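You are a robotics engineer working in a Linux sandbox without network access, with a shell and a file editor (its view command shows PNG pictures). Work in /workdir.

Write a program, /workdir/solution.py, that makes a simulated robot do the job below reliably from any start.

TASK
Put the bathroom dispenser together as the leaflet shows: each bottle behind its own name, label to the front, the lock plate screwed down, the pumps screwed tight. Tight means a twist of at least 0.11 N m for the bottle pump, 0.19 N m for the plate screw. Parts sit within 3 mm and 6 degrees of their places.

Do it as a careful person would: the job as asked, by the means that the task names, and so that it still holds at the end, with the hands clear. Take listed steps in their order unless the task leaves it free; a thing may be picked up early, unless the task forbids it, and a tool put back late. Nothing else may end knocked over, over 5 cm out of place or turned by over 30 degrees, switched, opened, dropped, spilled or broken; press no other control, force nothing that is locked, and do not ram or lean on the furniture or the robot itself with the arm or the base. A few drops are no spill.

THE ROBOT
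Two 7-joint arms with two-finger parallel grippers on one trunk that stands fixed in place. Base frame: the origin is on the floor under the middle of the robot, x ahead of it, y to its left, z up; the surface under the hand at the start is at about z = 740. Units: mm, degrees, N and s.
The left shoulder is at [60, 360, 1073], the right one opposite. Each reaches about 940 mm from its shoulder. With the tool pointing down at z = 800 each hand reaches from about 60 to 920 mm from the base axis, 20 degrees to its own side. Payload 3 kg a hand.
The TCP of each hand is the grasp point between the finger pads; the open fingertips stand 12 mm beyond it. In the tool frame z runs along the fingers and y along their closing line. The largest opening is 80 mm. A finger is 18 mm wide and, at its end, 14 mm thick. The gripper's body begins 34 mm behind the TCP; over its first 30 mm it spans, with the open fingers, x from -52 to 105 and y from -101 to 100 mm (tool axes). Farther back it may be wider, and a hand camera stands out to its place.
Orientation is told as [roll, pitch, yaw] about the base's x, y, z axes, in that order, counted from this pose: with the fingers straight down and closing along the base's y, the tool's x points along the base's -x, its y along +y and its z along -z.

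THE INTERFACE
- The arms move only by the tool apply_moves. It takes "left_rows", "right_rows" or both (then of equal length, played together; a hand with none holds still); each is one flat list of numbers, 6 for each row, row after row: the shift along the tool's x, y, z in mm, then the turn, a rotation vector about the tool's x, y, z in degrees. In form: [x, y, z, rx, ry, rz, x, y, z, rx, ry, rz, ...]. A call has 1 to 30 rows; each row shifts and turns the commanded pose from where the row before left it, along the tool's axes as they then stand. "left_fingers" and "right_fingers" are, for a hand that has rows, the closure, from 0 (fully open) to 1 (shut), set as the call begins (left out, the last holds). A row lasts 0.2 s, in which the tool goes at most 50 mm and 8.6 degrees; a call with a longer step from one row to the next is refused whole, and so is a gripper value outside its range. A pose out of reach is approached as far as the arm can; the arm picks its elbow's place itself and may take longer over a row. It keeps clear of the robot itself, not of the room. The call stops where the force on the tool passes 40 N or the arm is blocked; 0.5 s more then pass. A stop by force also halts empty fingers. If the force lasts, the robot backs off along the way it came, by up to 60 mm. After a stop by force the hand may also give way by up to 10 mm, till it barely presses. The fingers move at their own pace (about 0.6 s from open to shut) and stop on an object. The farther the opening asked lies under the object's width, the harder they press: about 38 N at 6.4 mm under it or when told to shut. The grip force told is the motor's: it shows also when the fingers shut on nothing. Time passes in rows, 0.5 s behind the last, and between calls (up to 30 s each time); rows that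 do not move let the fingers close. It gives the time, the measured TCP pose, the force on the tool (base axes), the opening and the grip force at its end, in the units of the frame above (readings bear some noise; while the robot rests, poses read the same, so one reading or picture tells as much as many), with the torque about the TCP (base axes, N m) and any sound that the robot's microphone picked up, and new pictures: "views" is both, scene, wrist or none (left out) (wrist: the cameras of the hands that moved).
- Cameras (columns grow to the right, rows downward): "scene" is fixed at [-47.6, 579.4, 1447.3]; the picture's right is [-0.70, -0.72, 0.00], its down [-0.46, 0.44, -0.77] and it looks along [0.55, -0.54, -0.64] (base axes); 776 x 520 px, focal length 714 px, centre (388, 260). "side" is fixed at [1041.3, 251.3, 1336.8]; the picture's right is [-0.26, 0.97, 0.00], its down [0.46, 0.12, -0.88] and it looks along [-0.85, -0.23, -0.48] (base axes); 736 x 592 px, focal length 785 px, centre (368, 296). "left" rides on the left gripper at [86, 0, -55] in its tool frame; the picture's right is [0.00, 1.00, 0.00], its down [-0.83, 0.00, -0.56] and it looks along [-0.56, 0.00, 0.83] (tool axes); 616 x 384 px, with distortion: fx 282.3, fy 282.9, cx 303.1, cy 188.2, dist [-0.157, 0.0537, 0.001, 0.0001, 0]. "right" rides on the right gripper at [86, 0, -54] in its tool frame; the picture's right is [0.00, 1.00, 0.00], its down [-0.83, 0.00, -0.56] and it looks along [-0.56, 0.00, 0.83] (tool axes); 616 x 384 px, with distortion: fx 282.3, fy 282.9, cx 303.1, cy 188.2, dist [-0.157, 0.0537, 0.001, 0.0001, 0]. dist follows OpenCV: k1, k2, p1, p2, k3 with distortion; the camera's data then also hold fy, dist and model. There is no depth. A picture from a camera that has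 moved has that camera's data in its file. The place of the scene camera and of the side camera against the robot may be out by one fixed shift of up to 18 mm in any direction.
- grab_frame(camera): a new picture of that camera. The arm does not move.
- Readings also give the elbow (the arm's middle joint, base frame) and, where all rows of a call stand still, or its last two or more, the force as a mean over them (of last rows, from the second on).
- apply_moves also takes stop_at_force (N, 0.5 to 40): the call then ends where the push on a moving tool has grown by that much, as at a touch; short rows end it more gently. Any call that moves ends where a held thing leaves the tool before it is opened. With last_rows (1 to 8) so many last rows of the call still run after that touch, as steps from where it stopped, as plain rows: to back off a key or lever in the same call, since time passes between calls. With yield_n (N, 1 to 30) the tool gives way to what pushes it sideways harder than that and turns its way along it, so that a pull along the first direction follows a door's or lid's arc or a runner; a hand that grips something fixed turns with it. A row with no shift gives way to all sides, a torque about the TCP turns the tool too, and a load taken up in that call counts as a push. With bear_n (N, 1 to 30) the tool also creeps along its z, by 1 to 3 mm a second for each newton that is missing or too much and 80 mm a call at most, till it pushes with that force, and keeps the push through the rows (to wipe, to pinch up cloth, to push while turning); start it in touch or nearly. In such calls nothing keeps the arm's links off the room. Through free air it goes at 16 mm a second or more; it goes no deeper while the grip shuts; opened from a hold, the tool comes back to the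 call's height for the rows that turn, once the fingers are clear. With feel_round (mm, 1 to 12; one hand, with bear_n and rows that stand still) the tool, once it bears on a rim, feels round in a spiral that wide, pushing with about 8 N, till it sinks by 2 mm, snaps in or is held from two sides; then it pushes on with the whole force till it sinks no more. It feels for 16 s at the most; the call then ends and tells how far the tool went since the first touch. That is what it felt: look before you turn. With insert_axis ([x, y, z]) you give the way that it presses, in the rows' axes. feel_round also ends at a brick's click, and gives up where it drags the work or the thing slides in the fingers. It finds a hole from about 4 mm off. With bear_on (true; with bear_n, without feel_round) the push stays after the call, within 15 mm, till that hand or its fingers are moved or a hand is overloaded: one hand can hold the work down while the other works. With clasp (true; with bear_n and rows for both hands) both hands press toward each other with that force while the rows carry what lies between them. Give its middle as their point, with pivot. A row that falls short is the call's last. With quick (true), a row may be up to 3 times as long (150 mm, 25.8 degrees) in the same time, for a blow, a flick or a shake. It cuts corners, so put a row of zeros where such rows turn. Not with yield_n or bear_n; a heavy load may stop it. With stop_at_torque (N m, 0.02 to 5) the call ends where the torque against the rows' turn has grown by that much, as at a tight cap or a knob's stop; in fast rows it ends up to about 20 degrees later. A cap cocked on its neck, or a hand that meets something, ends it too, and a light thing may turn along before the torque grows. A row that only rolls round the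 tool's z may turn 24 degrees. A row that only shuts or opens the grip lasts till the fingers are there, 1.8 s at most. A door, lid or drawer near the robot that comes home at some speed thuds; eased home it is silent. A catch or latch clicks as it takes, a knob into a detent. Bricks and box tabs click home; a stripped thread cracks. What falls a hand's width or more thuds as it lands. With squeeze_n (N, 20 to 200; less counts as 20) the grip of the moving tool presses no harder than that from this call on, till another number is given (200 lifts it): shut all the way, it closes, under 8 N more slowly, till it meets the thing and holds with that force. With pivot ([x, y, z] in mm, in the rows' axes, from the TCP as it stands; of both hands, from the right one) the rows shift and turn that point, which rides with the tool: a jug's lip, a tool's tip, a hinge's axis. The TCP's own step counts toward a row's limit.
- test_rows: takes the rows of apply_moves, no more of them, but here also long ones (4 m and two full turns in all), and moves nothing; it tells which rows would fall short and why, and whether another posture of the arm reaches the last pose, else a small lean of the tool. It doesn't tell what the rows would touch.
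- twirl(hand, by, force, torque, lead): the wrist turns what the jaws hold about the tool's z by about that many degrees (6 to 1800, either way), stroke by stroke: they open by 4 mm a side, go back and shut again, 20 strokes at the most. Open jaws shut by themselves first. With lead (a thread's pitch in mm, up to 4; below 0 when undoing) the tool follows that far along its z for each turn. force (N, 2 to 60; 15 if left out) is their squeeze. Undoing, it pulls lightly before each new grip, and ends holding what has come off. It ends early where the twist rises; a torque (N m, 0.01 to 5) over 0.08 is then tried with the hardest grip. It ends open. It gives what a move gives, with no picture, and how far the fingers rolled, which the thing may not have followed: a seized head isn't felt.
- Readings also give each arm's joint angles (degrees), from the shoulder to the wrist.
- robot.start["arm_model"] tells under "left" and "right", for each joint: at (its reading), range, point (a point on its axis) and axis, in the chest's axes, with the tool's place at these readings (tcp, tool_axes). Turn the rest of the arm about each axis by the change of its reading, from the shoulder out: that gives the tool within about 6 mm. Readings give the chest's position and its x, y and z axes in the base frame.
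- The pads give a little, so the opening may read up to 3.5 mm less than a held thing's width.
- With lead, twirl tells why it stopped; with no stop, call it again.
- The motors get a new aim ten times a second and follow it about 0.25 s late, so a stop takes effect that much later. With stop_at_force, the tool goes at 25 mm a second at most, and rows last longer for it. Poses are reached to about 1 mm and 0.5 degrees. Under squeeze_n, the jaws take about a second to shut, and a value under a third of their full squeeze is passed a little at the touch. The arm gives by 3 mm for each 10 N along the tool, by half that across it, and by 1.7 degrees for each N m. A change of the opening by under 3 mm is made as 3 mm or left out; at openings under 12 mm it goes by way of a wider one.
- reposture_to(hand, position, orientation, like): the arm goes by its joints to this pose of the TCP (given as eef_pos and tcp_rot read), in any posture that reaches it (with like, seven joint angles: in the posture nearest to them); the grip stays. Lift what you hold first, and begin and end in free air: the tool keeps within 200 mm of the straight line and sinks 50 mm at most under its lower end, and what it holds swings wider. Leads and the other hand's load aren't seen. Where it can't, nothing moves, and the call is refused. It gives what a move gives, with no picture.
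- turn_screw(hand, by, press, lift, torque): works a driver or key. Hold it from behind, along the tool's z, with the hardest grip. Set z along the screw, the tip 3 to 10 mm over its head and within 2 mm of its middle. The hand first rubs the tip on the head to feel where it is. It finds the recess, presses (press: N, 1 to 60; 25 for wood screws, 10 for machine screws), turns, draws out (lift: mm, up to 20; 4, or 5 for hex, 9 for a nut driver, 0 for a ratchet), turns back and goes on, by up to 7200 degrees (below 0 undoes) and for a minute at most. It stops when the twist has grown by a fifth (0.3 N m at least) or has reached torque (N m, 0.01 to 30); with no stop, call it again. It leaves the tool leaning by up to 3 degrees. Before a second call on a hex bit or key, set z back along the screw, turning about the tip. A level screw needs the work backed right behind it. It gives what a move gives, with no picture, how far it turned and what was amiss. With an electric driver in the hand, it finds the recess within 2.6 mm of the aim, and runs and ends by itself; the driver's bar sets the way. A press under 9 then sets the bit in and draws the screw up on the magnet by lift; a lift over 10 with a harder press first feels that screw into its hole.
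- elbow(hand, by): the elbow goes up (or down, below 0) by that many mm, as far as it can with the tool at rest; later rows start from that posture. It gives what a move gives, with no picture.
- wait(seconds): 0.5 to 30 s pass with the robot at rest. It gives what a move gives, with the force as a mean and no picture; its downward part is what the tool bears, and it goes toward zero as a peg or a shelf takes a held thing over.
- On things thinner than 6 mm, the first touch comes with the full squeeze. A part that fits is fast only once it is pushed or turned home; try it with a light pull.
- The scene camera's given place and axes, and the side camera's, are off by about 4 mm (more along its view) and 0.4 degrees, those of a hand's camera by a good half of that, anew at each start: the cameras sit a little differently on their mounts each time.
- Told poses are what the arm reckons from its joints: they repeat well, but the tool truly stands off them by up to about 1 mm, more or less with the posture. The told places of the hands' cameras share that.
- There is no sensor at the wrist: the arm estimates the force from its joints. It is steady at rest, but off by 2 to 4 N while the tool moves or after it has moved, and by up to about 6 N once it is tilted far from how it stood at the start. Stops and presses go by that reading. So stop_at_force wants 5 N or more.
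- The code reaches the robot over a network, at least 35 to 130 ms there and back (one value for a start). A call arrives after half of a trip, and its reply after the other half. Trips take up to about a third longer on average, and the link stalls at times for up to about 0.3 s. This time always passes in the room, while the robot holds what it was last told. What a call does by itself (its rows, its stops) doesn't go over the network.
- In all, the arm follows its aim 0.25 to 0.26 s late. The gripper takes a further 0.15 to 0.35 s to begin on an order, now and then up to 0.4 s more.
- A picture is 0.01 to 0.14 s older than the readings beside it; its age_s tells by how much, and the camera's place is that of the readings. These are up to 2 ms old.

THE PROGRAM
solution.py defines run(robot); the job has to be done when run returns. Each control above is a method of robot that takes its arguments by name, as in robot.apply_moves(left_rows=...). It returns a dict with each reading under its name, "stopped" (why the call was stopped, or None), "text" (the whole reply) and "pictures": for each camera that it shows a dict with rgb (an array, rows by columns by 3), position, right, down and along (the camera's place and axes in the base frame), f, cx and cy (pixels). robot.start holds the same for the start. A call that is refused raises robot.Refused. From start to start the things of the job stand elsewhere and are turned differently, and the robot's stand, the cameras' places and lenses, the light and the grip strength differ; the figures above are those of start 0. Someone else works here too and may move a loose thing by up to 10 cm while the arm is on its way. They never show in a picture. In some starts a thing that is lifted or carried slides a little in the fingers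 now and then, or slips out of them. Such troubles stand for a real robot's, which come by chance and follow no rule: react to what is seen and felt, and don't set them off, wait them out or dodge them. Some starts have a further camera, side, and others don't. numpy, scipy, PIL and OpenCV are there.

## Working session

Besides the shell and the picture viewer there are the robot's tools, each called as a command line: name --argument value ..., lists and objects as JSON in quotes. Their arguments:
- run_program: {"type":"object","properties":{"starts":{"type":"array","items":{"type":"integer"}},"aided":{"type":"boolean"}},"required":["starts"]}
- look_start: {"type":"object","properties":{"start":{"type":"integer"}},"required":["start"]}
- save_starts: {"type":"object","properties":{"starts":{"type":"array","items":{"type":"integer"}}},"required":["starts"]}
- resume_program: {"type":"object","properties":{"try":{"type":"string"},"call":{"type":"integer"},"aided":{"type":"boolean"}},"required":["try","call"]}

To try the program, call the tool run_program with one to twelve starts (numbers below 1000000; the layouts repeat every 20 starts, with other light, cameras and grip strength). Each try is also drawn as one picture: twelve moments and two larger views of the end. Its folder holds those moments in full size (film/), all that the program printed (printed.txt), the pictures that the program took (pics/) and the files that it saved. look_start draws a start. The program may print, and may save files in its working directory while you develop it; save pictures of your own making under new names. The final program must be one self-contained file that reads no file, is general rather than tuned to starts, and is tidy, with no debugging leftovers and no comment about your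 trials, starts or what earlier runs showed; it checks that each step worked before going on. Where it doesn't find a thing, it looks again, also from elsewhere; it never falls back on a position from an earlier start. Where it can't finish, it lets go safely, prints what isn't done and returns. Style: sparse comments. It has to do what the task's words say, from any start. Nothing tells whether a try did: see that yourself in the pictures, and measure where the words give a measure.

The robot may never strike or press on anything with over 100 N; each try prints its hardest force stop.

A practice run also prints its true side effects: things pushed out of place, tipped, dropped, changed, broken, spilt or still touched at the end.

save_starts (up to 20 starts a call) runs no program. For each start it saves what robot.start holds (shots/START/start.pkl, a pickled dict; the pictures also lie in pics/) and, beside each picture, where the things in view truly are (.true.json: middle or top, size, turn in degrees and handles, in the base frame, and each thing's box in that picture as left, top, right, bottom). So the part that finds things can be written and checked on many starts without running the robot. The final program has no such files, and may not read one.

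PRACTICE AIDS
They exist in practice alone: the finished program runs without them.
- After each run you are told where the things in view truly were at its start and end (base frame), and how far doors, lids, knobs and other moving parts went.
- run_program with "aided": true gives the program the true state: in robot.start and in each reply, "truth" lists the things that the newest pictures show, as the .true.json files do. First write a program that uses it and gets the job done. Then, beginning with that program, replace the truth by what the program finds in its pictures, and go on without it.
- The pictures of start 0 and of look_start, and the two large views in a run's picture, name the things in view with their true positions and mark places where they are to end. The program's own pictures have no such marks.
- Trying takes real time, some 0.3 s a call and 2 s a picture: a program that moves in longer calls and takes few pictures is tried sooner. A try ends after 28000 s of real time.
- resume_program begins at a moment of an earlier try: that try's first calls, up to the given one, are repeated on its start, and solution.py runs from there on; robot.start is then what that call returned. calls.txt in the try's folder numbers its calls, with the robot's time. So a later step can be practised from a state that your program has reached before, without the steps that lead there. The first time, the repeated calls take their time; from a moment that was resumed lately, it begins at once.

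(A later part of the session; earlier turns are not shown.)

run_program --starts '[73,72,77,78,79,80,81,82]' --aided true

```text
start 73: the program ran to its end; ended at 1636 s after 990 calls; force stops 0; side effects: none; picture: runs/051_start73/film.png
truly, at the start (base frame, mm): shampoo dispenser bottle middle [414.0, 183.0, 817.0], turned 51.0 degrees; shower gel dispenser bottle middle [548.0, 190.0, 817.0], turned -90.0 degrees; lotion dispenser bottle middle [482.0, 83.0, 817.0], turned 127.0 degrees; lock plate middle [458.0, -100.0, 764.0], turned -90.0 degrees; bottle pump middle [401.0, -305.0, 823.0], turned -90.0 degrees; bottle pump middle [465.0, -360.0, 764.0], turned -75.0 degrees; bottle pump middle [531.0, -325.0, 823.0], turned -90.0 degrees; plate screw middle [378.0, 45.0, 762.0], turned -90.0 degrees; plate screw middle [378.0, -15.0, 762.0], turned -90.0 degrees; dispenser leaflet middle [736.0, -129.0, 873.0], turned -92.0 degrees; dispenser holder middle [563.0, -100.0, 811.0], turned -90.0 degrees; cross screwdriver middle [378.0, -160.0, 765.0], turned -90.0 degrees; dispenser job board middle [478.0, -100.0, 800.0], turned -90.0 degrees
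truly, at the end (base frame, mm): shampoo dispenser bottle middle [561.0, -31.0, 829.0], turned -91.0 degrees; shower gel dispenser bottle middle [560.0, -101.0, 829.0], turned -91.0 degrees; lotion dispenser bottle middle [560.0, -171.0, 829.0], turned -91.0 degrees; lock plate middle [560.0, -101.0, 875.0], turned -90.0 degrees; bottle pump middle [554.0, -101.0, 860.0], turned -90.0 degrees; bottle pump middle [554.0, -31.0, 860.0], turned -91.0 degrees; bottle pump middle [554.0, -171.0, 860.0], turned -92.0 degrees; plate screw middle [561.0, 21.0, 873.0], turned 81.0 degrees; plate screw middle [560.0, -223.0, 873.0], turned 98.0 degrees

start 72: the program ran to its end; ended at 1291 s after 668 calls; force stops 0; side effects: none; picture: runs/051_start72/film.png
truly, at the start (base frame, mm): shampoo dispenser bottle middle [353.0, 200.0, 817.0], turned -90.0 degrees; shower gel dispenser bottle middle [498.0, 190.0, 817.0], turned -90.0 degrees; lotion dispenser bottle middle [427.0, 87.0, 817.0], turned -136.0 degrees; lock plate middle [408.0, -100.0, 764.0], turned -90.0 degrees; bottle pump middle [351.0, -305.0, 823.0], turned -90.0 degrees; bottle pump middle [392.0, -373.0, 764.0], turned -105.0 degrees; bottle pump middle [481.0, -325.0, 823.0], turned -90.0 degrees; plate screw middle [328.0, 45.0, 762.0], turned -90.0 degrees; plate screw middle [328.0, -15.0, 762.0], turned -90.0 degrees; dispenser leaflet middle [685.0, -112.0, 873.0], turned -90.0 degrees; cross screwdriver middle [328.0, -160.0, 765.0], turned -90.0 degrees; dispenser holder middle [513.0, -100.0, 811.0], turned -90.0 degrees; dispenser job board middle [428.0, -100.0, 800.0], turned -90.0 degrees
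truly, at the end (base frame, mm): shampoo dispenser bottle middle [511.0, -29.0, 829.0], turned -90.0 degrees; shower gel dispenser bottle middle [511.0, -100.0, 829.0], turned -90.0 degrees; lotion dispenser bottle middle [511.0, -170.0, 829.0], turned -90.0 degrees; lock plate middle [511.0, -100.0, 875.0], turned -90.0 degrees; bottle pump middle [351.0, -305.0, 823.0], turned -90.0 degrees; bottle pump middle [392.0, -373.0, 764.0], turned -105.0 degrees; bottle pump middle [481.0, -325.0, 823.0], turned -90.0 degrees; plate screw middle [511.0, 22.0, 874.0], turned -153.0 degrees; plate screw middle [510.0, -222.0, 873.0], turned 161.0 degrees
Could not tighten the right screw: the right arm was stopped: stopped in row 8 (right hand): the held thing left the tool; the commanded pose is now the measured one.
Could not tighten the right screw: no hand can get at the screwdriver.
Could not tighten the right screw: no hand can get at the screwdriver.
Could not tighten the right screw: no hand can get at the screwdriver.
Could not tighten the right screw: no hand can get at the screwdriver.
Could not tighten the right screw: no hand can get at the screwdriver.
Could not tighten the right screw: no hand can get at the screwdriver.
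Could not tighten the right screw: no hand can get at the screwdriver.
Could not tighten the right screw: no hand can get at the screwdriver.
Could not tighten the right screw: no hand can get at the screwdriver.
Not done: tighten the right screw 10

start 77: the program ran to its end; ended at 1833 s after 1023 calls; force stops 1, the hardest at 40 N; side effects: none; picture: runs/051_start77/film.png
truly, at the start (base frame, mm): shampoo dispenser bottle middle [503.0, 300.0, 817.0], turned -90.0 degrees; shower gel dispenser bottle middle [661.0, 290.0, 817.0], turned 111.0 degrees; lotion dispenser bottle middle [568.0, 205.0, 817.0], turned -90.0 degrees; lock plate middle [558.0, 0.0, 764.0], turned -90.0 degrees; bottle pump middle [501.0, -205.0, 823.0], turned -90.0 degrees; bottle pump middle [541.0, -295.0, 823.0], turned -90.0 degrees; bottle pump middle [631.0, -225.0, 823.0], turned -90.0 degrees; plate screw middle [491.0, 178.0, 754.0], turned -86.0 degrees; plate screw middle [478.0, 85.0, 762.0], turned -90.0 degrees; dispenser holder middle [663.0, 0.0, 811.0], turned -90.0 degrees; cross screwdriver middle [478.0, -60.0, 765.0], turned -90.0 degrees; dispenser job board middle [578.0, 0.0, 800.0], turned -90.0 degrees; dispenser leaflet middle [838.0, -4.0, 873.0], turned -91.0 degrees
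truly, at the end (base frame, mm): shampoo dispenser bottle middle [691.0, 26.0, 829.0], turned -83.0 degrees; shower gel dispenser bottle middle [700.0, -44.0, 829.0], turned -83.0 degrees; lotion dispenser bottle middle [708.0, -114.0, 829.0], turned -83.0 degrees; lock plate middle [699.0, -43.0, 875.0], turned -83.0 degrees; bottle pump middle [566.0, -262.0, 823.0], turned -126.0 degrees; bottle pump middle [616.0, -351.0, 823.0], turned -84.0 degrees; bottle pump middle [696.0, -271.0, 823.0], turned -83.0 degrees; plate screw middle [685.0, 77.0, 873.0], turned -46.0 degrees; plate screw middle [715.0, -165.0, 873.0], turned 109.0 degrees
Could not tighten the left screw: the screwdriver is not where it was.
Could not tighten the left screw: the screw does not get tight.
Could not tighten the left screw: the screwdriver's bit is not where it was.
Could not take stock: the right arm was stopped: out of reach.
Could not tighten the left screw: the fingers met something on their way to the screwdriver.
Could not tighten the left screw: the fingers met something on their way to the screwdriver.
Could not tighten the left screw: the fingers met something on their way to the screwdriver.
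Could not tighten the left screw: the fingers met something on their way to the screwdriver.
Could not tighten the left screw: the fingers met something on their way to the screwdriver.
Could not tighten the left screw: the screwdriver is not where it was.
Could not tighten the left screw: the screwdriver is not where it was.
Not done: tighten the left screw 9

start 78: the program ran to its end; ended at 1660 s after 961 calls; force stops 0; side effects: none; picture: runs/051_start78/film.png
truly, at the start (base frame, mm): shampoo dispenser bottle middle [453.0, 150.0, 817.0], turned -90.0 degrees; shower gel dispenser bottle middle [598.0, 140.0, 817.0], turned -90.0 degrees; lotion dispenser bottle middle [518.0, 55.0, 817.0], turned -90.0 degrees; lock plate middle [508.0, -150.0, 764.0], turned -90.0 degrees; bottle pump middle [451.0, -355.0, 823.0], turned -90.0 degrees; bottle pump middle [502.0, -394.0, 764.0], turned 108.0 degrees; bottle pump middle [581.0, -375.0, 823.0], turned -90.0 degrees; plate screw middle [428.0, -5.0, 762.0], turned -90.0 degrees; plate screw middle [428.0, -65.0, 762.0], turned -90.0 degrees; cross screwdriver middle [428.0, -210.0, 765.0], turned -90.0 degrees; dispenser job board middle [528.0, -150.0, 800.0], turned -90.0 degrees; dispenser holder middle [613.0, -150.0, 811.0], turned -90.0 degrees; dispenser leaflet middle [785.0, -150.0, 873.0], turned -90.0 degrees
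truly, at the end (base frame, mm): shampoo dispenser bottle middle [611.0, -79.0, 829.0], turned -91.0 degrees; shower gel dispenser bottle middle [611.0, -149.0, 829.0], turned -90.0 degrees; lotion dispenser bottle middle [612.0, -219.0, 829.0], turned -90.0 degrees; lock plate middle [612.0, -150.0, 875.0], turned -89.0 degrees; bottle pump middle [605.0, -149.0, 860.0], turned -90.0 degrees; bottle pump middle [604.0, -79.0, 860.0], turned -90.0 degrees; bottle pump middle [605.0, -219.0, 860.0], turned -90.0 degrees; plate screw middle [613.0, -271.0, 873.0], turned 103.0 degrees

start 79: the program ran to its end; ended at 1941 s after 1142 calls; force stops 0; side effects: none; picture: runs/051_start79/film.png
truly, at the start (base frame, mm): shampoo dispenser bottle middle [453.0, 150.0, 817.0], turned -90.0 degrees; shower gel dispenser bottle middle [598.0, 140.0, 817.0], turned -90.0 degrees; lotion dispenser bottle middle [529.0, 67.0, 817.0], turned -135.0 degrees; lock plate middle [508.0, -150.0, 764.0], turned -90.0 degrees; bottle pump middle [451.0, -355.0, 823.0], turned -90.0 degrees; bottle pump middle [501.0, -403.0, 764.0], turned 84.0 degrees; bottle pump middle [581.0, -375.0, 823.0], turned -90.0 degrees; plate screw middle [428.0, -5.0, 762.0], turned -90.0 degrees; plate screw middle [428.0, -65.0, 762.0], turned -90.0 degrees; dispenser holder middle [613.0, -150.0, 811.0], turned -90.0 degrees; cross screwdriver middle [428.0, -210.0, 765.0], turned -90.0 degrees; dispenser leaflet middle [793.0, -160.0, 873.0], turned -90.0 degrees; dispenser job board middle [528.0, -150.0, 800.0], turned -90.0 degrees
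truly, at the end (base frame, mm): shampoo dispenser bottle middle [612.0, -80.0, 829.0], turned -92.0 degrees; shower gel dispenser bottle middle [612.0, -150.0, 829.0], turned -91.0 degrees; lotion dispenser bottle middle [612.0, -220.0, 829.0], turned -91.0 degrees; lock plate middle [613.0, -150.0, 875.0], turned -90.0 degrees; bottle pump middle [605.0, -150.0, 860.0], turned -90.0 degrees; bottle pump middle [606.0, -80.0, 860.0], turned -91.0 degrees; bottle pump middle [605.0, -220.0, 860.0], turned -92.0 degrees; plate screw middle [613.0, -28.0, 873.0], turned 118.0 degrees; plate screw middle [611.0, -272.0, 873.0], turned 107.0 degrees
Could not put in the left screw: the screw does not come to rest in its place.
Could not tighten the right screw: the left arm was stopped: stopped in row 28 (left hand): the held thing left the tool; the commanded pose is now the measured one.
Could not tighten the right screw: the left arm was stopped: stopped in row 6 (left hand): the held thing left the tool; the commanded pose is now the measured one.
Could not tighten the right screw: the left arm was stopped: stopped in row 10 (left hand): the held thing left the tool; the commanded pose is now the measured one.

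start 80: the program ran to its end; ended at 1973 s after 1081 calls; force stops 1, the hardest at 40 N; side effects: none; picture: runs/051_start80/film.png
truly, at the start (base frame, mm): shampoo dispenser bottle middle [353.0, 350.0, 817.0], turned -90.0 degrees; shower gel dispenser bottle middle [498.0, 340.0, 817.0], turned -90.0 degrees; lotion dispenser bottle middle [431.0, 248.0, 817.0], turned 115.0 degrees; lock plate middle [408.0, 50.0, 764.0], turned -90.0 degrees; bottle pump middle [351.0, -155.0, 823.0], turned -90.0 degrees; bottle pump middle [391.0, -191.0, 764.0], turned 63.0 degrees; bottle pump middle [501.0, -145.0, 765.0], turned -65.0 degrees; plate screw middle [328.0, 195.0, 762.0], turned -90.0 degrees; plate screw middle [328.0, 135.0, 762.0], turned -90.0 degrees; dispenser leaflet middle [690.0, 59.0, 873.0], turned -90.0 degrees; dispenser holder middle [513.0, 50.0, 811.0], turned -90.0 degrees; dispenser job board middle [428.0, 50.0, 800.0], turned -90.0 degrees; cross screwdriver middle [328.0, -10.0, 765.0], turned -90.0 degrees
truly, at the end (base frame, mm): shampoo dispenser bottle middle [513.0, 122.0, 829.0], turned -91.0 degrees; shower gel dispenser bottle middle [513.0, 52.0, 829.0], turned -91.0 degrees; lotion dispenser bottle middle [513.0, -18.0, 829.0], turned -91.0 degrees; lock plate middle [514.0, 51.0, 875.0], turned -91.0 degrees; bottle pump middle [506.0, -18.0, 860.0], turned -90.0 degrees; bottle pump middle [507.0, 122.0, 860.0], turned -93.0 degrees; bottle pump middle [506.0, 52.0, 860.0], turned -90.0 degrees; plate screw middle [514.0, 174.0, 873.0], turned 138.0 degrees
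Could not put a pump on the shampoo bottle: the left arm was stopped: out of reach.
Could not put a pump on the shampoo bottle: the left arm was stopped: out of reach.
Could not put a pump on the shampoo bottle: the left arm was stopped: out of reach.
Could not take stock: the left arm was stopped: out of reach.

start 81: the program ran to its end; ended at 1488 s after 897 calls; force stops 0; side effects: none; picture: runs/051_start81/film.png
truly, at the start (base frame, mm): shampoo dispenser bottle middle [353.0, 200.0, 817.0], turned -90.0 degrees; shower gel dispenser bottle middle [498.0, 190.0, 817.0], turned -90.0 degrees; lotion dispenser bottle middle [431.0, 123.0, 817.0], turned 102.0 degrees; lock plate middle [408.0, -100.0, 764.0], turned -90.0 degrees; bottle pump middle [351.0, -305.0, 823.0], turned -90.0 degrees; bottle pump middle [391.0, -395.0, 823.0], turned -90.0 degrees; bottle pump middle [481.0, -325.0, 823.0], turned -90.0 degrees; plate screw middle [328.0, 45.0, 762.0], turned -90.0 degrees; plate screw middle [328.0, -15.0, 762.0], turned -90.0 degrees; dispenser leaflet middle [685.0, -100.0, 873.0], turned -90.0 degrees; dispenser holder middle [513.0, -100.0, 811.0], turned -90.0 degrees; dispenser job board middle [428.0, -100.0, 800.0], turned -90.0 degrees; cross screwdriver middle [328.0, -160.0, 765.0], turned -90.0 degrees
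truly, at the end (base frame, mm): shampoo dispenser bottle middle [513.0, -30.0, 829.0], turned -91.0 degrees; shower gel dispenser bottle middle [513.0, -100.0, 829.0], turned -91.0 degrees; lotion dispenser bottle middle [513.0, -170.0, 829.0], turned -91.0 degrees; lock plate middle [513.0, -99.0, 875.0], turned -90.0 degrees; bottle pump middle [507.0, -100.0, 860.0], turned -87.0 degrees; bottle pump middle [507.0, -30.0, 860.0], turned -92.0 degrees; bottle pump middle [506.0, -170.0, 860.0], turned -91.0 degrees; plate screw middle [513.0, 22.0, 873.0], turned 105.0 degrees; plate screw middle [513.0, -222.0, 873.0], turned 108.0 degrees

start 82: the program ran to its end; ended at 1489 s after 899 calls; force stops 1, the hardest at 40 N; side effects: none; picture: runs/051_start82/film.png
truly, at the start (base frame, mm): shampoo dispenser bottle middle [303.0, 200.0, 817.0], turned -90.0 degrees; shower gel dispenser bottle middle [434.0, 210.0, 817.0], turned 135.0 degrees; lotion dispenser bottle middle [355.0, 97.0, 817.0], turned -70.0 degrees; lock plate middle [358.0, -100.0, 764.0], turned -90.0 degrees; bottle pump middle [301.0, -305.0, 823.0], turned -90.0 degrees; bottle pump middle [341.0, -395.0, 823.0], turned -90.0 degrees; bottle pump middle [431.0, -325.0, 823.0], turned -90.0 degrees; plate screw middle [278.0, 45.0, 762.0], turned -90.0 degrees; plate screw middle [278.0, -15.0, 762.0], turned -90.0 degrees; dispenser holder middle [463.0, -100.0, 811.0], turned -90.0 degrees; dispenser leaflet middle [635.0, -100.0, 873.0], turned -90.0 degrees; dispenser job board middle [378.0, -100.0, 800.0], turned -90.0 degrees; cross screwdriver middle [278.0, -160.0, 765.0], turned -90.0 degrees
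truly, at the end (base frame, mm): shampoo dispenser bottle middle [464.0, -30.0, 829.0], turned -91.0 degrees; shower gel dispenser bottle middle [464.0, -100.0, 829.0], turned -91.0 degrees; lotion dispenser bottle middle [464.0, -170.0, 829.0], turned -91.0 degrees; lock plate middle [464.0, -101.0, 875.0], turned -90.0 degrees; bottle pump middle [457.0, -100.0, 860.0], turned -90.0 degrees; bottle pump middle [457.0, -30.0, 860.0], turned -92.0 degrees; bottle pump middle [457.0, -170.0, 860.0], turned -91.0 degrees; plate screw middle [464.0, 22.0, 873.0], turned 109.0 degrees; plate screw middle [464.0, -222.0, 873.0], turned 98.0 degrees
```

```bash
cd /workdir; cat dev/sum.sh dev/lg.sh; for s in 72 77; do N=30 W=150 dev/sum.sh 051_start$s; done; for k in driver bottle pump plate; do echo == $k; grep -v "s  $" mc/$k.txt | cut -c1-170; done
```

```text
#!/bin/bash
# sum.sh RUN: short account of each start's log
for d in /workdir/runs/$1*; do echo "--- $(basename $d)"; grep -E "PRINT|INJECT|heard: (thud|cra)|Error|passed|blocked| # (shift|stand_up|put_aside)" $d/log.txt | cut -c1-${W:-125} | head -${N:-14}; done
#!/bin/bash
# lg.sh RUN T0 T1: the log between two times, trimmed
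awk "\$1>=$2 && \$1<=$3" /workdir/runs/$1/log.txt | grep -v "# find \|# fetch\|# start_screw\|# withdraw\|plan screw\|>> stopped in row.*as was asked${X:+\|$X}" | sed 's/ q \[.*//; s/; the commanded.*//; s/  */ /g' | cut -c1-${W:-150}
--- 051_start72
 830 PRINT Could not tighten the right screw: the right arm was stopped: stopped in row 8 (right hand): the held thing left the tool; the commanded po
 880 # shift screwdriver  call 536
 880 PRINT Could not tighten the right screw: no hand can get at the screwdriver.
 925 # shift screwdriver  call 551
 925 PRINT Could not tighten the right screw: no hand can get at the screwdriver.
 971 # shift screwdriver  call 566
 971 PRINT Could not tighten the right screw: no hand can get at the screwdriver.
1017 # shift screwdriver  call 581
1017 PRINT Could not tighten the right screw: no hand can get at the screwdriver.
1063 # shift screwdriver  call 596
1063 PRINT Could not tighten the right screw: no hand can get at the screwdriver.
1109 # shift screwdriver  call 611
1109 PRINT Could not tighten the right screw: no hand can get at the screwdriver.
1156 # shift screwdriver  call 626
1156 PRINT Could not tighten the right screw: no hand can get at the screwdriver.
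1202 # shift screwdriver  call 641
1202 PRINT Could not tighten the right screw: no hand can get at the screwdriver.
1248 # shift screwdriver  call 656
1248 PRINT Could not tighten the right screw: no hand can get at the screwdriver.
1248 PRINT Not done: tighten the right screw 10
--- 051_start77
1007 PRINT Could not tighten the left screw: the screwdriver is not where it was.
1172 PRINT Could not tighten the left screw: the screw does not get tight.
1201 PRINT Could not tighten the left screw: the screwdriver's bit is not where it was.
1268 PRINT Could not take stock: the right arm was stopped: out of reach.
1333 # shift screwdriver  call 779
1432 PRINT Could not tighten the left screw: the fingers met something on their way to the screwdriver.
1468 PRINT Could not tighten the left screw: the fingers met something on their way to the screwdriver.
1510 PRINT Could not tighten the left screw: the fingers met something on their way to the screwdriver.
1543 PRINT Could not tighten the left screw: the fingers met something on their way to the screwdriver.
1562 # shift screwdriver  call 903
1602    >> stopped in row 7 (right hand): the force on the tool passed its limit at 40 N (the readings are from after the stop); the commande
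1602 PRINT Could not tighten the left screw: the fingers met something on their way to the screwdriver.
1622 # shift screwdriver  call 926
1725 PRINT Could not tighten the left screw: the screwdriver is not where it was.
1793 PRINT Could not tighten the left screw: the screwdriver is not where it was.
1793 PRINT Not done: tighten the left screw 9
== driver
18 L17 [ 19. -36.] yaw -95 sh- sw sh 54s  right hand hits screwdriver -7; left load hits holder -6; left load hits shower gel bottle -1
27 L0  [  11. -281.] yaw -33 sh 64s  right load hits pump -4
33 L17 [ -12. -204.] yaw -33 sh 139s  right load hits pump -2
34 L1  [ -72. -131.] yaw 64  4s  left load hits pump -9
driver fails 0 of 40 sweeps 1
== bottle
3 L16 [-31. 205.] yaw 102 sh- sw sh- sw sh- sw sh- sw 520s no hand can get at the lotion bottle left hand hits lotion bottle -13
12 L12 [ 33. 174.] yaw -19 sh- sw sh st 124s  left hand hits lotion bottle -1
== pump
0 L17 [  47. -211.] yaw -142 sh st 36s  left load hits lock plate -4; left load hits shower gel bottle -4
1 L9  [ -34. -222.] yaw 48 sh st 69s  right load hits lock plate -4; right load hits shower gel bottle -4
2 L16 [-51.   7.] yaw 99 sh st 149s  right load hits lock plate -4; right load hits shower gel bottle -4
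3 L16 [  12. -194.] yaw 85 sh st 65s  right load hits lock plate -4; right load hits shower gel bottle -4
4 L14 [-22.  73.] yaw -120 sh st 107s  right load hits lock plate -4; right load hits shower gel bottle -4
5 L13 [ -20. -271.] yaw -56 sh st 73s  right load hits lock plate -4; right load hits shower gel bottle -4
6 L8  [  10. -195.] yaw -62 sh st 109s  right load hits lock plate -4; right load hits shower gel bottle -4
7 L18 [ -50. -126.] yaw 168 sh st 80s  right load hits lock plate -4; right load hits shower gel bottle -4
8 L14 [ -10. -270.] yaw 162 sh st 65s  right load hits lock plate -4; right load hits shower gel bottle -4
9 L8  [-58.  61.] yaw -78 sh st 85s  right load hits lock plate -4; right load hits shower gel bottle -4
10 L15 [   2. -152.] yaw -62 sh st 115s  right load hits lock plate -4; right load hits shower gel bottle -4
11 L2  [  65. -186.] yaw 180 sh st 93s  right load hits lock plate -4; right load hits shower gel bottle -4
12 L12 [ -22. -199.] yaw -28 sh st 85s  right load hits lock plate -4; right load hits shower gel bottle -4
13 L17 [-10.  51.] yaw -68 sh st 102s  left load hits lock plate -4; left load hits shower gel bottle -4
14 L3  [-72. 225.] yaw 168  3s the left hand can't look there 
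15 L18 [-108. -242.] yaw -66 sh st 80s  right load hits lock plate -4; right load hits shower gel bottle -4
16 L10 [  61. -165.] yaw -4 sh st 178s  right load hits lock plate -4; right load hits shower gel bottle -4
17 L14 [ -29. -127.] yaw -95 sh st 184s  right load hits lock plate -4; right load hits shower gel bottle -4
18 L17 [22. 90.] yaw -128 sh st 81s  left load hits lock plate -4; left load hits shower gel bottle -4
19 L11 [  24. -193.] yaw -101 sh st 137s  right load hits lock plate -4; right load hits shower gel bottle -4
20 L17 [ -74. -250.] yaw 36 sh st 116s  left load hits lock plate -4; left load hits shower gel bottle -4
21 L6  [ -67. -261.] yaw -7 sh st 143s  left load hits lock plate -4; left load hits shower gel bottle -4
22 L15 [  67. -166.] yaw -53 sh st 125s  left load hits lock plate -4; left load hits shower gel bottle -4
23 L0  [ 39. -81.] yaw -102 sh- sw- sh- sw- sh- sw- sh- sw- 160s no hand can get at the pump 
24 L7  [ -91. -144.] yaw 146 sh st 194s  right load hits lock plate -4; right load hits shower gel bottle -4
25 L10 [-14.   1.] yaw 132 sh st 222s  right load hits lock plate -4; right load hits shower gel bottle -4
26 L17 [-11. -28.] yaw 63 sh st 100s  left load hits lock plate -4; left load hits shower gel bottle -4
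27 L0  [-27.  26.] yaw -76 sh st 109s  left load hits lock plate -4; left load hits shower gel bottle -4
28 L13 [ -30. -188.] yaw -41 sh st 70s  right load hits lock plate -4; right load hits shower gel bottle -4
29 L18 [ -26. -142.] yaw -178 sh st 92s  right load hits lock plate -4; right load hits shower gel bottle -4
30 L2  [ -49. -227.] yaw 34 sh st 54s  right load hits lock plate -4; right load hits shower gel bottle -4
31 L10 [ -31. -198.] yaw 109 st 4s  right load hits lock plate -4; right load hits shower gel bottle -4
32 L17 [ -36. -105.] yaw -141 sh st 78s  left load hits lock plate -4; left load hits shower gel bottle -4
== plategrep: mc/plate.txt: No such file or directory
```

```bash
cd /workdir; X="settle\| view " W=170 dev/lg.sh 051_start72 800 885; grep "=====" runs/051_start72/log.txt | tail -12 | head -4
```

```text
 802 fit screwdrive m0.80 v79 [430.7 18.1 936.1] yaw -89.7 tilt 141.0 d [ 2. -2.8 4.6] 1.4 HELD | err 0.9 -6.7 0.8 tyaw -175 tilt 48
 805 sink -> False r [431.4 -2.5 962.5] [39.0, 0.7, 0.6] F [0.8, 2.0, 1.3] Tz 0.27 w 56.1
 806 fit screwdrive m0.78 v80 [432.5 19.7 933.9] yaw -89.7 tilt 140.6 d [ 1.9 1.6 -2.2] 1.3 HELD | err 0.6 -4.7 -1.0 tyaw -175 tilt 48
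 809 sink -> False r [430.4 37.7 913.5] [39.4, 1.5, 1.8] F [-0.5, 1.7, 0.2] Tz -0.3 w 56.1
 811 close_on -> None r [431.3 36.8 913.4] [39.4, 1.5, 1.5] F [-0.1, 1.2, -0.1] Tz -0.14 w 29.0
 820 >> left hand out of reach, approached as far as the arm can: row 1
 820 @ elbow left [-128. 71. 122. 140. -53. 95. 18.] 1215.8 -> [-160. 40. 138. 143. -27. 71. -5.] 1355.3
 820 low way [431.5 36.2 916.7] [398.1 -29.4 956.7] [398.1 -29.4 966.7] [398.1 -99.4 966.7] [398.1 -99.4 966.7]
 827 fit screwdrive m0.80 v81 [397.1 -97.5 993.7] yaw 65.0 tilt 178.7 d [ 0.5 0.1 -0.2] 1.0 HELD | err 2.4 3.1 2.7 tyaw 0 tilt 87
 827 fit bit m0.82 v81 [401.3 -98.3 789.7] yaw 65.0 tilt 178.7 d [-0.4 -0. -0. ] 0.0 
 827 fit bit m0.82 v81 [401.4 -98.3 789.7] yaw 65.0 tilt 178.7 d [ 1.5 -0.9 0. ] 0.0 
 827 fit bit m0.82 v81 [401.4 -98.3 789.7] yaw 65.0 tilt 178.7 d [-2.2 0.8 -0. ] 0.0 
 827 fit bit m0.82 v81 [401.3 -98.3 789.7] yaw 65.0 tilt 178.7 d [ 3.2 -1.7 0. ] 0.0 
 827 fit bit m0.82 v81 [401.4 -98.3 789.7] yaw 65.0 tilt 178.7 d [-4. 1.6 -0. ] 0.0 
 827 low way [398. -99. 966.7] [ 454.5 -176.4 956.9] [ 454.5 -176.4 1094.9] [ 515.1 -211.4 1094.9] [ 515.1 -211.4 1071.9]
 830 >> stopped in row 8 (right hand): the held thing left the tool
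 830 PRINT Could not tighten the right screw: the right arm was stopped: stopped in row 8 (right hand): the held thing left the tool
 854 fit holder m1.00 v82 [ 510.6 -100. 749.9] yaw -0.1 tilt 0.0 d [-2.4 0.1 0. ] 0.1 | err -0.4 -0.0 1.9 tyaw 0 tilt 0
 854 ===== tighten the right screw call 528
 854 # tighten_screw call 528
 854 # take_driver screw call 528
 867 # spot screwdriver call 534
 867 fit screwdrive m0.54 v83,84,85 [ 471.8 -289.7 766.7] yaw 107.6 tilt 92.8 d [-2.7 1.8 0. ] 0.4 | err -3.0 -2.6 -6.3 tyaw -165 tilt 65
 867 fit screwdrive m0.84 v83,84,85 [ 472.9 -288.5 779.5] yaw 108.1 tilt 97.1 d [-6.7 2.6 1.8] 6.1 | err -2.5 -2.3 -1.1 tyaw -165 tilt 65
 880 fit screwdrive m0.72 v86 [ 472.7 -288.5 779.4] yaw 107.7 tilt 97.0 d [-0.1 -0. 0. ] 0.4 | err -2.1 -2.0 -1.0 tyaw -165 tilt 65
 880 # shift screwdriver call 536
 880 # sweep screwdriver call 536
 880 PRINT Could not tighten the right screw: no hand can get at the screwdriver.
 533 ===== turn in the left screw call 319
 681 ===== turn in the right screw call 422
 759 ===== tighten the right screw call 480
 854 ===== tighten the right screw call 528
```

View /workdir/runs/051_start72/film.png

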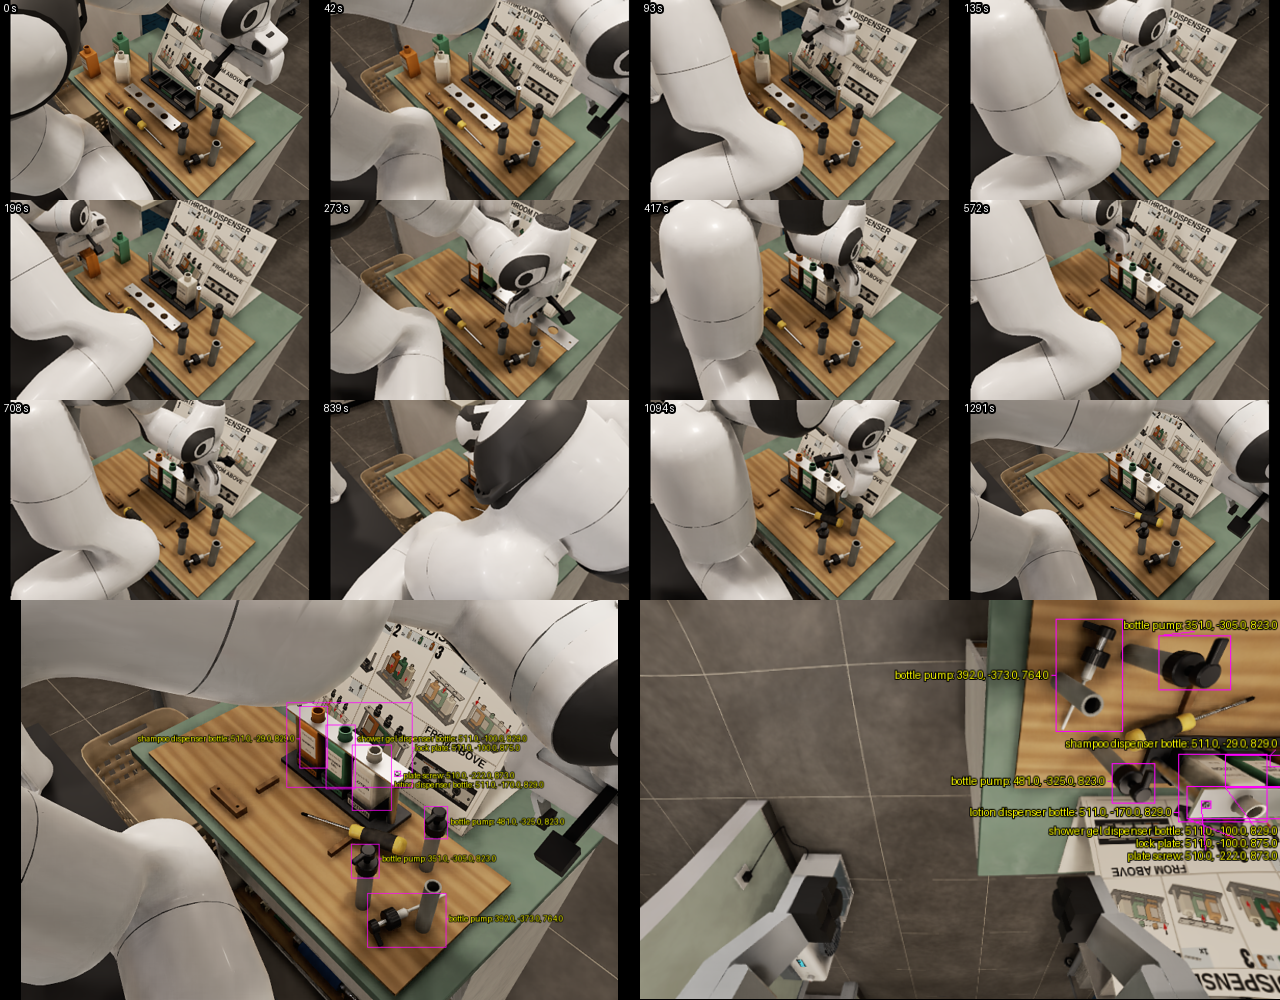

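```bash
cd /workdir; cat dev/ck.py; ls runs/051_start72/state*; grep -n "DRIVER\b\|DRIVER =" -A8 dev/src/c_shapes.py | sed -n 1,60p; X="settle\| view \|fit bit\|@ nudge" W=150 dev/lg.sh 051_start77 960 1275
```

```text
# loads a checkpoint offline: job = ck('049_start37', 594)
exec(open('/workdir/dev/lab.py').read())
import io, json
def log(*a): pass
def st(*a): pass
def vs_truth(t): return ''
def ck(run, call):
    start = pickle.load(open('/workdir/shots/0/start.pkl', 'rb'))
    class Rb: pass
    d = {k: v for k, v in globals().items() if isinstance(v, (type, Model))}; d.update({"B" + k: v for k, v in BOTTLES.items()}); d.update(robot=Rb(), now=dict(start))
    class U(pickle.Unpickler):
        def persistent_load(self, k): return d[k]
        def find_class(self, m, n): return globals()[n] if n in globals() and m not in ('collections', 'builtins') and not m.startswith('numpy') else super().find_class(m, n)
    job = U(open(f'{rundir(run)}/state{call:03d}.pkl', 'rb')).load()[0]
    for h in job.hands:
        p, R = h.aim; h.link.now.update({h.name + '_eef_pos': p, h.name + '_tcp_rot': Rotation.from_matrix(R @ DOWN).as_euler('xyz', degrees=True), h.name + '_joint angles': h.seed(p, R)})
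    return job
def describe(thing, g):
    p, R = grip_on(thing, g); s = "at %s yaw %.0f" % (p.round(), swing_twist(R)[1])
    s += " z%.0f lean%.0f open%.0f cost%.1f" % (g.pose[0][2], np.degrees(np.arccos(-R[2, 2])), g.opening, g.cost)
    if g.start: s += " skew%.0f off%.0f" % (norm(rotvec_of(g.start[1] @ g.pose[1].T)), norm(g.start[0] - g.pose[0]))
    return s
runs/051_start72/state000.pkl
runs/051_start72/state038.pkl
runs/051_start72/state070.pkl
runs/051_start72/state110.pkl
runs/051_start72/state123.pkl
runs/051_start72/state154.pkl
runs/051_start72/state179.pkl
runs/051_start72/state209.pkl
runs/051_start72/state286.pkl
runs/051_start72/state319.pkl
runs/051_start72/state422.pkl
runs/051_start72/state480.pkl
runs/051_start72/state528.pkl
runs/051_start72/state549.pkl
runs/051_start72/state564.pkl
runs/051_start72/state579.pkl
runs/051_start72/state594.pkl
runs/051_start72/state609.pkl
runs/051_start72/state624.pkl
runs/051_start72/state639.pkl
runs/051_start72/state654.pkl
346:DRIVER = Model(
347-    [Solid(rod(profile).corners * (0.94, 1, 1), *look) for profile, *look in (
348-        ([(0, 9), (4, 14.3), (11, 16.5), (17.5, 16.7)], "yellow"), ([(17.5, 16.7), (48, 16.5), (78, 13)], "dark", -1),
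349-        ([(78, 13), (96, 13.5), (102, 10.5), (105.5, 7.5)], "yellow"))]
350-    + [rod([(105.5, 2.7), (197.5, 2.7), (DRIVER_TIP[2], 0.3)], "grey")],
351-    spots=[("yellow", 0.4, lattice(0, (-8, 0, 8), (6, 13))), ("yellow", 0.4, lattice(0, (-6, 0, 6), (86, 98))),
352-           ("dark", 0.4, lattice(0, (-8, 8), (32, 50, 68))), ("grey", 0.3, lattice(0, 0, np.arange(115, 200, 12))),
353-           ("dark", -0.3, lattice(0, (-24, 24), (32, 50, 68)))],
354-    stances=[Stance(spin(Y * 92.8), 16.8, range(0, 360, 3))],
 965 fit screwdrive m0.83 v92 [476.5 41.7 770.1] yaw -90.2 tilt 93.0 d [-0.6 -2.6 0. ] 0.4 | err -0.8 -1.1 -0.3 tyaw 0 tilt 0
 967 fit screwdrive m0.71 v93 [476. 38.5 770.1] yaw -89.9 tilt 93.0 d [-0.5 -3.3 0. ] 0.3 | err -0.8 -4.4 -0.3 tyaw 0 tilt 0
 971 sink -> False r [476. -53.3 766.1] [-0.1, -22.9, 90.0] F [0.6, 1.3, -1.4] Tz 0.34 w 50.1
 973 close_on -> None r [476. -53.3 765.9] [-0.1, -22.9, 90.4] F [0.7, 1.0, -1.6] Tz 0.35 w 26.7
 973 is_caught -> False r [476. -53.3 765.9] [-0.1, -22.9, 90.4] F [0.7, 1.0, -1.6] Tz 0.35 w 26.7
 974 # hand_over screwdriver call 592
 974 low way [476.1 -53.6 859.9] [522.3 35.3 910.4] [522.3 35.3 910.4] [522.3 35.3 910.4] [522.3 35.3 840.4]
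 984 fit screwdrive m0.80 v94 [557.7 109.6 893.9] yaw -115.3 tilt 125.5 d [2.8 6. 1.8] 0.6 HELD | err 1.2 3.6 -1.4 tyaw -25 tilt 32
 988 sink -> False l [569.5 135.1 913.1] [-54.6, 0.5, -24.8] F [1.8, 0.8, 4.1] Tz 0.14 w 55.8
 988 fit screwdrive m0.83 v95 [557.6 109.2 894. ] yaw -115.6 tilt 125.5 d [-0.2 -0.4 0.1] 0.2 HELD | err 0.7 4.3 -1.2 tyaw -25 tilt 32
 992 sink -> False l [548.9 91.4 878.7] [-54.6, 0.5, -24.8] F [0.1, 2.0, 4.0] Tz 0.19 w 55.8
 994 close_on -> None l [548.9 91.2 878.8] [-54.6, 0.5, -25.2] F [0.6, 2.3, 3.8] Tz 0.24 w 28.8
1002 low way [548.5 90.1 884.4] [548.8 1.2 959.2] [548.8 1.2 969.2] [548.8 1.2 969.2] [548.8 1.2 969.2]
1007 fit screwdrive m0.43 v96 [550.5 2.8 993.9] yaw 116.7 tilt 178.9 d [ 0.9 0.2 -0.1] 0.8 HELD | err -1.8 3.4 2.0 tyaw 25 tilt 86
1007 PRINT Could not tighten the left screw: the screwdriver is not where it was.
1015 is_caught -> False l [549.4 2.3 969.1] [-0.4, 0.2, 26.7] F [-0.6, 0.4, 1.3] Tz -0.07 w 28.8
1018 # find_load call 614
1019 fit screwdrive m0.47 v97 [ 550.8 2.8 1153.2] yaw 116.7 tilt 179.0 d [0.4 0.1 0.3] 0.6 HELD | err -2.7 2.9 2.2 tyaw 22 tilt 86
1027 fit holder m0.97 v98 [663.2 -0.1 750.2] yaw -0.1 tilt 0.0 d [-0. 0.4 0. ] 0.1 | err 0.2 0.9 2.2 tyaw 0 tilt 0
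1027 ===== tighten the left screw call 618
1027 # tighten_screw call 618
1027 # take_driver screw call 618
1035 fit screwdrive m0.45 v99 [550.3 1.9 994. ] yaw 116.9 tilt 179.8 d [ 0.5 0.2 -0.4] 0.2 HELD | err -2.1 2.9 2.0 tyaw 38 tilt 87
1035 low way [549.1 1.3 969. ] [606.4 78.2 959.4] [ 606.4 78.2 1097.4] [ 667.1 113.2 1097.4] [ 667.1 113.2 1074.4]
1047 fit lock plate m1.00 v100 [662.8 1.5 872.2] yaw 0.1 tilt 0.0 d [0.8 0.6 0. ] 0.1 | err 0.8 1.5 -0.3 tyaw 0 tilt 0
1047 fit screw m0.89 v100 [662.5 121.9 881.2] yaw 0.1 tilt 0.0 d [-0.2 -1.6 0. ] 0.0 | err -0.5 0.9 0.2 tyaw 37 tilt 0
1054 fit lock plate m0.99 v101 [662.9 1.5 872.2] yaw 0.1 tilt 0.0 d [ 0.1 -0.1 0. ] 0.0 | err 0.9 1.5 -0.3 tyaw 0 tilt 0
1054 fit screw m0.77 v101 [662.7 121.5 881.2] yaw 0.1 tilt 0.0 d [ 0.2 -0.3 0. ] 0.0 | err -0.3 0.5 0.2 tyaw 37 tilt 0
1067 @ drive l False idle 0.05 | err -0.3 0.5 0.2 tyaw 37 tilt 0
1075 fit lock plate m1.00 v102 [663.2 1.7 872.2] yaw 0.1 tilt 0.0 d [0.3 0.3 0. ] 0.0 | err 1.2 1.7 -0.3 tyaw 0 tilt 0
1075 fit screw m0.82 v102 [662.9 121.9 881.2] yaw 0.1 tilt 0.0 d [-0.1 0.1 0. ] 0.0 | err -0.1 0.9 0.2 tyaw 37 tilt 0
1087 @ drive l False idle 0.05 | err -0.1 0.9 0.2 tyaw 37 tilt 0
1096 fit lock plate m1.00 v103 [663.2 1.5 872.2] yaw 0.0 tilt 0.0 d [ 0. -0.3 0. ] 0.0 | err 1.2 1.5 -0.3 tyaw 0 tilt 0
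1096 fit screw m0.88 v103 [662.9 121.7 881.2] yaw 0.0 tilt 0.0 d [-0.1 0.1 0. ] 0.0 | err -0.1 0.7 0.2 tyaw 37 tilt 0
1107 @ drive l False idle 0.05 | err -0.1 0.7 0.2 tyaw 37 tilt 0
1116 fit lock plate m1.00 v104 [663.4 1.6 872.2] yaw 0.3 tilt 0.0 d [0.2 0.1 0. ] 0.3 | err 1.4 1.6 -0.3 tyaw 0 tilt 0
1116 fit screw m0.87 v104 [663. 121.7 881.2] yaw 0.3 tilt 0.0 d [ 0.4 -0.1 0. ] 0.0 | err -0.0 0.7 0.2 tyaw 37 tilt 0
1128 @ drive l False idle 0.05 | err -0.0 0.7 0.2 tyaw 37 tilt 0
1136 fit lock plate m0.99 v105 [663.3 1.5 872.2] yaw 0.1 tilt 0.0 d [-0.2 -0. 0. ] 0.2 | err 1.3 1.5 -0.3 tyaw 0 tilt 0
1136 fit screw m0.80 v105 [663.4 121.5 881.2] yaw 0.1 tilt 0.0 d [ 0.1 -0.2 0. ] 0.0 | err 0.4 0.5 0.2 tyaw 37 tilt 0
1149 @ drive l False idle 0.05 | err 0.4 0.5 0.2 tyaw 37 tilt 0
1158 fit lock plate m0.99 v106 [663.1 1.5 872.2] yaw 0.1 tilt 0.0 d [-0.1 0. 0. ] 0.0 | err 1.1 1.5 -0.3 tyaw 0 tilt 0
1158 fit screw m0.77 v106 [662.8 121.8 881.2] yaw 0.1 tilt 0.0 d [-0.5 0.3 0. ] 0.0 | err -0.2 0.8 0.2 tyaw 37 tilt 0
1170 @ drive l False idle 0.05 | err -0.2 0.8 0.2 tyaw 37 tilt 0
1172 PRINT Could not tighten the left screw: the screw does not get tight.
1180 is_caught -> False l [ 661.9 121.6 1064.8] [1.4, 1.3, -156.3] F [-1.1, 0.4, -0.7] Tz 0.02 w 28.8
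1182 # find_load call 699
1183 fit screwdrive m0.41 v107 [ 659.6 120.8 1148.4] yaw -66.3 tilt 178.3 d [-2.6 -1.2 0. ] 1.8 HELD | err -1.4 -3.6 -4.6 tyaw 156 tilt 87
1183 fit screwdrive m0.80 v107 [ 660.4 121.4 1155.9] yaw -66.3 tilt 176.4 d [-1.9 -0.5 7.5] 3.6 HELD | err 2.5 -1.9 3.1 tyaw 156 tilt 87
1190 fit holder m0.98 v108 [663.4 -0.3 750.2] yaw -0.1 tilt 0.0 d [ 0.2 -0.2 0. ] 0.0 | err 0.4 0.7 2.2 tyaw 0 tilt 0
1190 ===== tighten the left screw call 703
1190 # tighten_screw call 703
1190 # take_driver screw call 703
1201 fit screwdrive m0.52 v109 [550.7 2.7 994.1] yaw 117.1 tilt 179.3 d [ 1.2 0.3 -0.8] 0.7 HELD | err -2.5 3.1 2.1 tyaw 36 tilt 87
1201 PRINT Could not tighten the left screw: the screwdriver's bit is not where it was.
1209 is_caught -> False l [549.3 2.2 968.5] [0.7, -2.2, 27.0] F [-1.2, -0.6, 0.7] Tz 0.02 w 28.8
1212 # find_load call 714
1213 fit screwdrive m0.53 v110 [ 549.3 1.6 1153.2] yaw 117.1 tilt 179.7 d [-0.9 -0.5 0.6] 0.5 HELD | err -2.2 3.7 2.2 tyaw 36 tilt 87
1219 fit holder m0.99 v111 [663.3 -0.2 750.2] yaw -0.1 tilt 0.0 d [-0.2 0.1 0. ] 0.0 | err 0.3 0.8 2.2 tyaw 0 tilt 0
1219 # return_driver call 718
1219 # hand_over screwdriver call 718
1234 fit screwdrive m0.89 v112 [556. 104.3 890.2] yaw -116.8 tilt 124.6 d [ 0.3 0.5 -1.1] 0.6 HELD | err 2.2 4.4 -2.7 tyaw -26 tilt 31
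1238 sink -> False r [501.8 -9.3 873.4] [3.1, -54.4, 61.8] F [0.5, -0.6, -0.3] Tz 0.41 w 49.5
1238 fit screwdrive m0.71 v113 [555.4 102.6 890.4] yaw -116.8 tilt 124.9 d [-0.6 -1.6 0.2] 0.3 HELD | err 1.8 3.0 -3.0 tyaw -26 tilt 31
1238 fit screwdrive m0.79 v113 [555.3 101.8 890.1] yaw -117.2 tilt 124.7 d [-0.7 -2.4 -0.1] 0.4 HELD | err 0.9 2.3 -3.0 tyaw -26 tilt 31
1242 sink -> False r [520.9 33.6 838.6] [2.5, -54.7, 62.3] F [-0.5, 1.1, -1.2] Tz 0.2 w 49.5
1243 close_on -> None r [521.2 34. 838.4] [2.4, -55.1, 62.4] F [-1.5, 1.8, -0.9] Tz 0.12 w 26.4
1250 # hover call 731
1250 low way [521.1 34.5 838.3] [477.4 -48.6 779. ] [477.4 -48.6 791.9] [477.4 -48.6 791.9] [477.4 -48.6 791.9]
1255 fit screwdrive m0.84 v114 [478. 39.4 794.7] yaw -89.9 tilt 92.0 d [ 0. -4.4 -0.1] 1.2 HELD | err 0.2 -3.6 -2.8 tyaw 1 tilt 1
1259 fit screwdrive m0.79 v115 [476.8 43.4 787.8] yaw -89.8 tilt 94.6 d [-0. -0.7 2.5] 1.5 HELD | err 0.1 -3.3 -2.5 tyaw 1 tilt 1
1264 sink -> True r [477.8 -43.3 764.7] [0.0, -22.5, 90.2] F [1.1, -1.1, 0.8] Tz 0.3 w 26.4
1264 lower -> -0.6 r [477.8 -43.3 764.7] [0.0, -22.5, 90.2] F [1.1, -1.1, 0.8] Tz 0.3 w 26.4
1268 >> right hand out of reach, approached as far as the arm can: row 2 (row 2: joint 6, 7 at its end (1 is at the shoulder); short by 26
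1268 PRINT Could not take stock: the right arm was stopped: out of reach.
1272 >> right hand out of reach, approached as far as the arm can: row 1 (row 1: joint 6, 7 at its end (1 is at the shoulder); short by 16
```

```bash
cd /workdir; grep -E "@ (nudge|stroke|drive)|press|stopped in" runs/051_start77/log.txt | awk '$1>1040 && $1<1110' | cut -c1-170; grep -h "@ drive" runs/051_*/log.txt | cut -c1-60; python3 dev/show.py 051_start77 96:screwdriver 102:screw 107:screwdriver 109:screwdriver 2>&1 | tail -2; cat dev/show.py
```

```text
1043 @ nudge 0.07
1044 @ nudge 0.10
1045 @ nudge 0.01
1046 @ nudge 0.00
1067 @ drive l False idle 0.05 | err  -0.3   0.5   0.2 tyaw 37 tilt 0
1087 @ drive l False idle 0.05 | err  -0.1   0.9   0.2 tyaw 37 tilt 0
1107 @ drive l False idle 0.05 | err  -0.1   0.7   0.2 tyaw 37 tilt 0
 880 @ drive r True idle -0.11 | err  -0.3   0.2  -0.3 tyaw 
 922 @ drive r True idle -0.07 | err  -0.1  -0.7  -0.3 tyaw 
 896 @ drive r True idle 0.18 | err   0.5   0.7  -0.8 tyaw -
1067 @ drive l False idle 0.05 | err  -0.3   0.5   0.2 tyaw 
1087 @ drive l False idle 0.05 | err  -0.1   0.9   0.2 tyaw 
1107 @ drive l False idle 0.05 | err  -0.1   0.7   0.2 tyaw 
1128 @ drive l False idle 0.05 | err  -0.0   0.7   0.2 tyaw 
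1149 @ drive l False idle 0.05 | err   0.4   0.5   0.2 tyaw 
1170 @ drive l False idle 0.05 | err  -0.2   0.8   0.2 tyaw 
 893 @ drive r True idle 0.06 | err   1.0  -0.2   0.2 tyaw -
 929 @ drive r True idle 0.03 | err   1.3   0.1   0.2 tyaw -
1088 @ drive r True idle -0.02 | err   0.8   0.1  -0.2 tyaw 
1126 @ drive r True idle -0.01 | err   1.1   0.7  -0.2 tyaw 
 906 @ drive r True idle 0.06 | err   1.1   0.4  -0.1 tyaw -
 948 @ drive r True idle -0.04 | err   0.5   0.5  -1.1 tyaw 
 868 @ drive r True idle 0.13 | err   1.8   0.6   0.1 tyaw -
 906 @ drive r True idle 0.11 | err   0.9   1.3  -0.9 tyaw -
 883 @ drive r True idle 0.03 | err  -0.1   0.2  -0.1 tyaw -
 919 @ drive r True idle 0.14 | err   0.8  -0.0  -0.1 tyaw -
# show.py run view[:name] ... : overlays of the fits made on those views
exec(open('/workdir/dev/lab.py').read())
run=sys.argv[1]; F=fits(run); ims=[]; sc=float(os.environ.get('SC',1)); size=os.environ.get('SIZE'); gain=float(os.environ.get('GAIN',1))
for a in sys.argv[2:]:
    n,_,name=a.partition(':'); n=int(n)
    fs=[f for f in F if n in f['views'] and name in f['name']]
    if not fs: ims.append(draw(load(run,n),[],sc=sc,text=str(n),gain=gain)); continue
    last={f['name']:f for f in fs}; ts=[]; 
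    held=[f for f in last.values() if f['held']]
    T={k:Thing(model_of(k),f['after'],k) for k,f in last.items()}
    v=load(run,n,fs[-1]['error'],T[held[0]['name']] if held else None)
    o=[Thing(model_of(k),p,k) for k,p in fs[-1]['others'] if k not in T or (k in('screw','pump'))]
    t=T[fs[-1]['name']]
    at=t.at(*eval(os.environ['AT'])) if 'AT' in os.environ else t.middle
    ims.append(draw(v,list(T.values()) if not os.environ.get('RAW') else [],sc=sc,others=o,crop=at if size else None,size=size and tuple(map(int,size.split('x'))),text='%d %s'%(n,' '.join('%s %.2f'%(k[:6],f['match']) for k,f in last.items())),gain=gain))
grid(ims,int(os.environ.get('COLS',2)),'m1.png')
```

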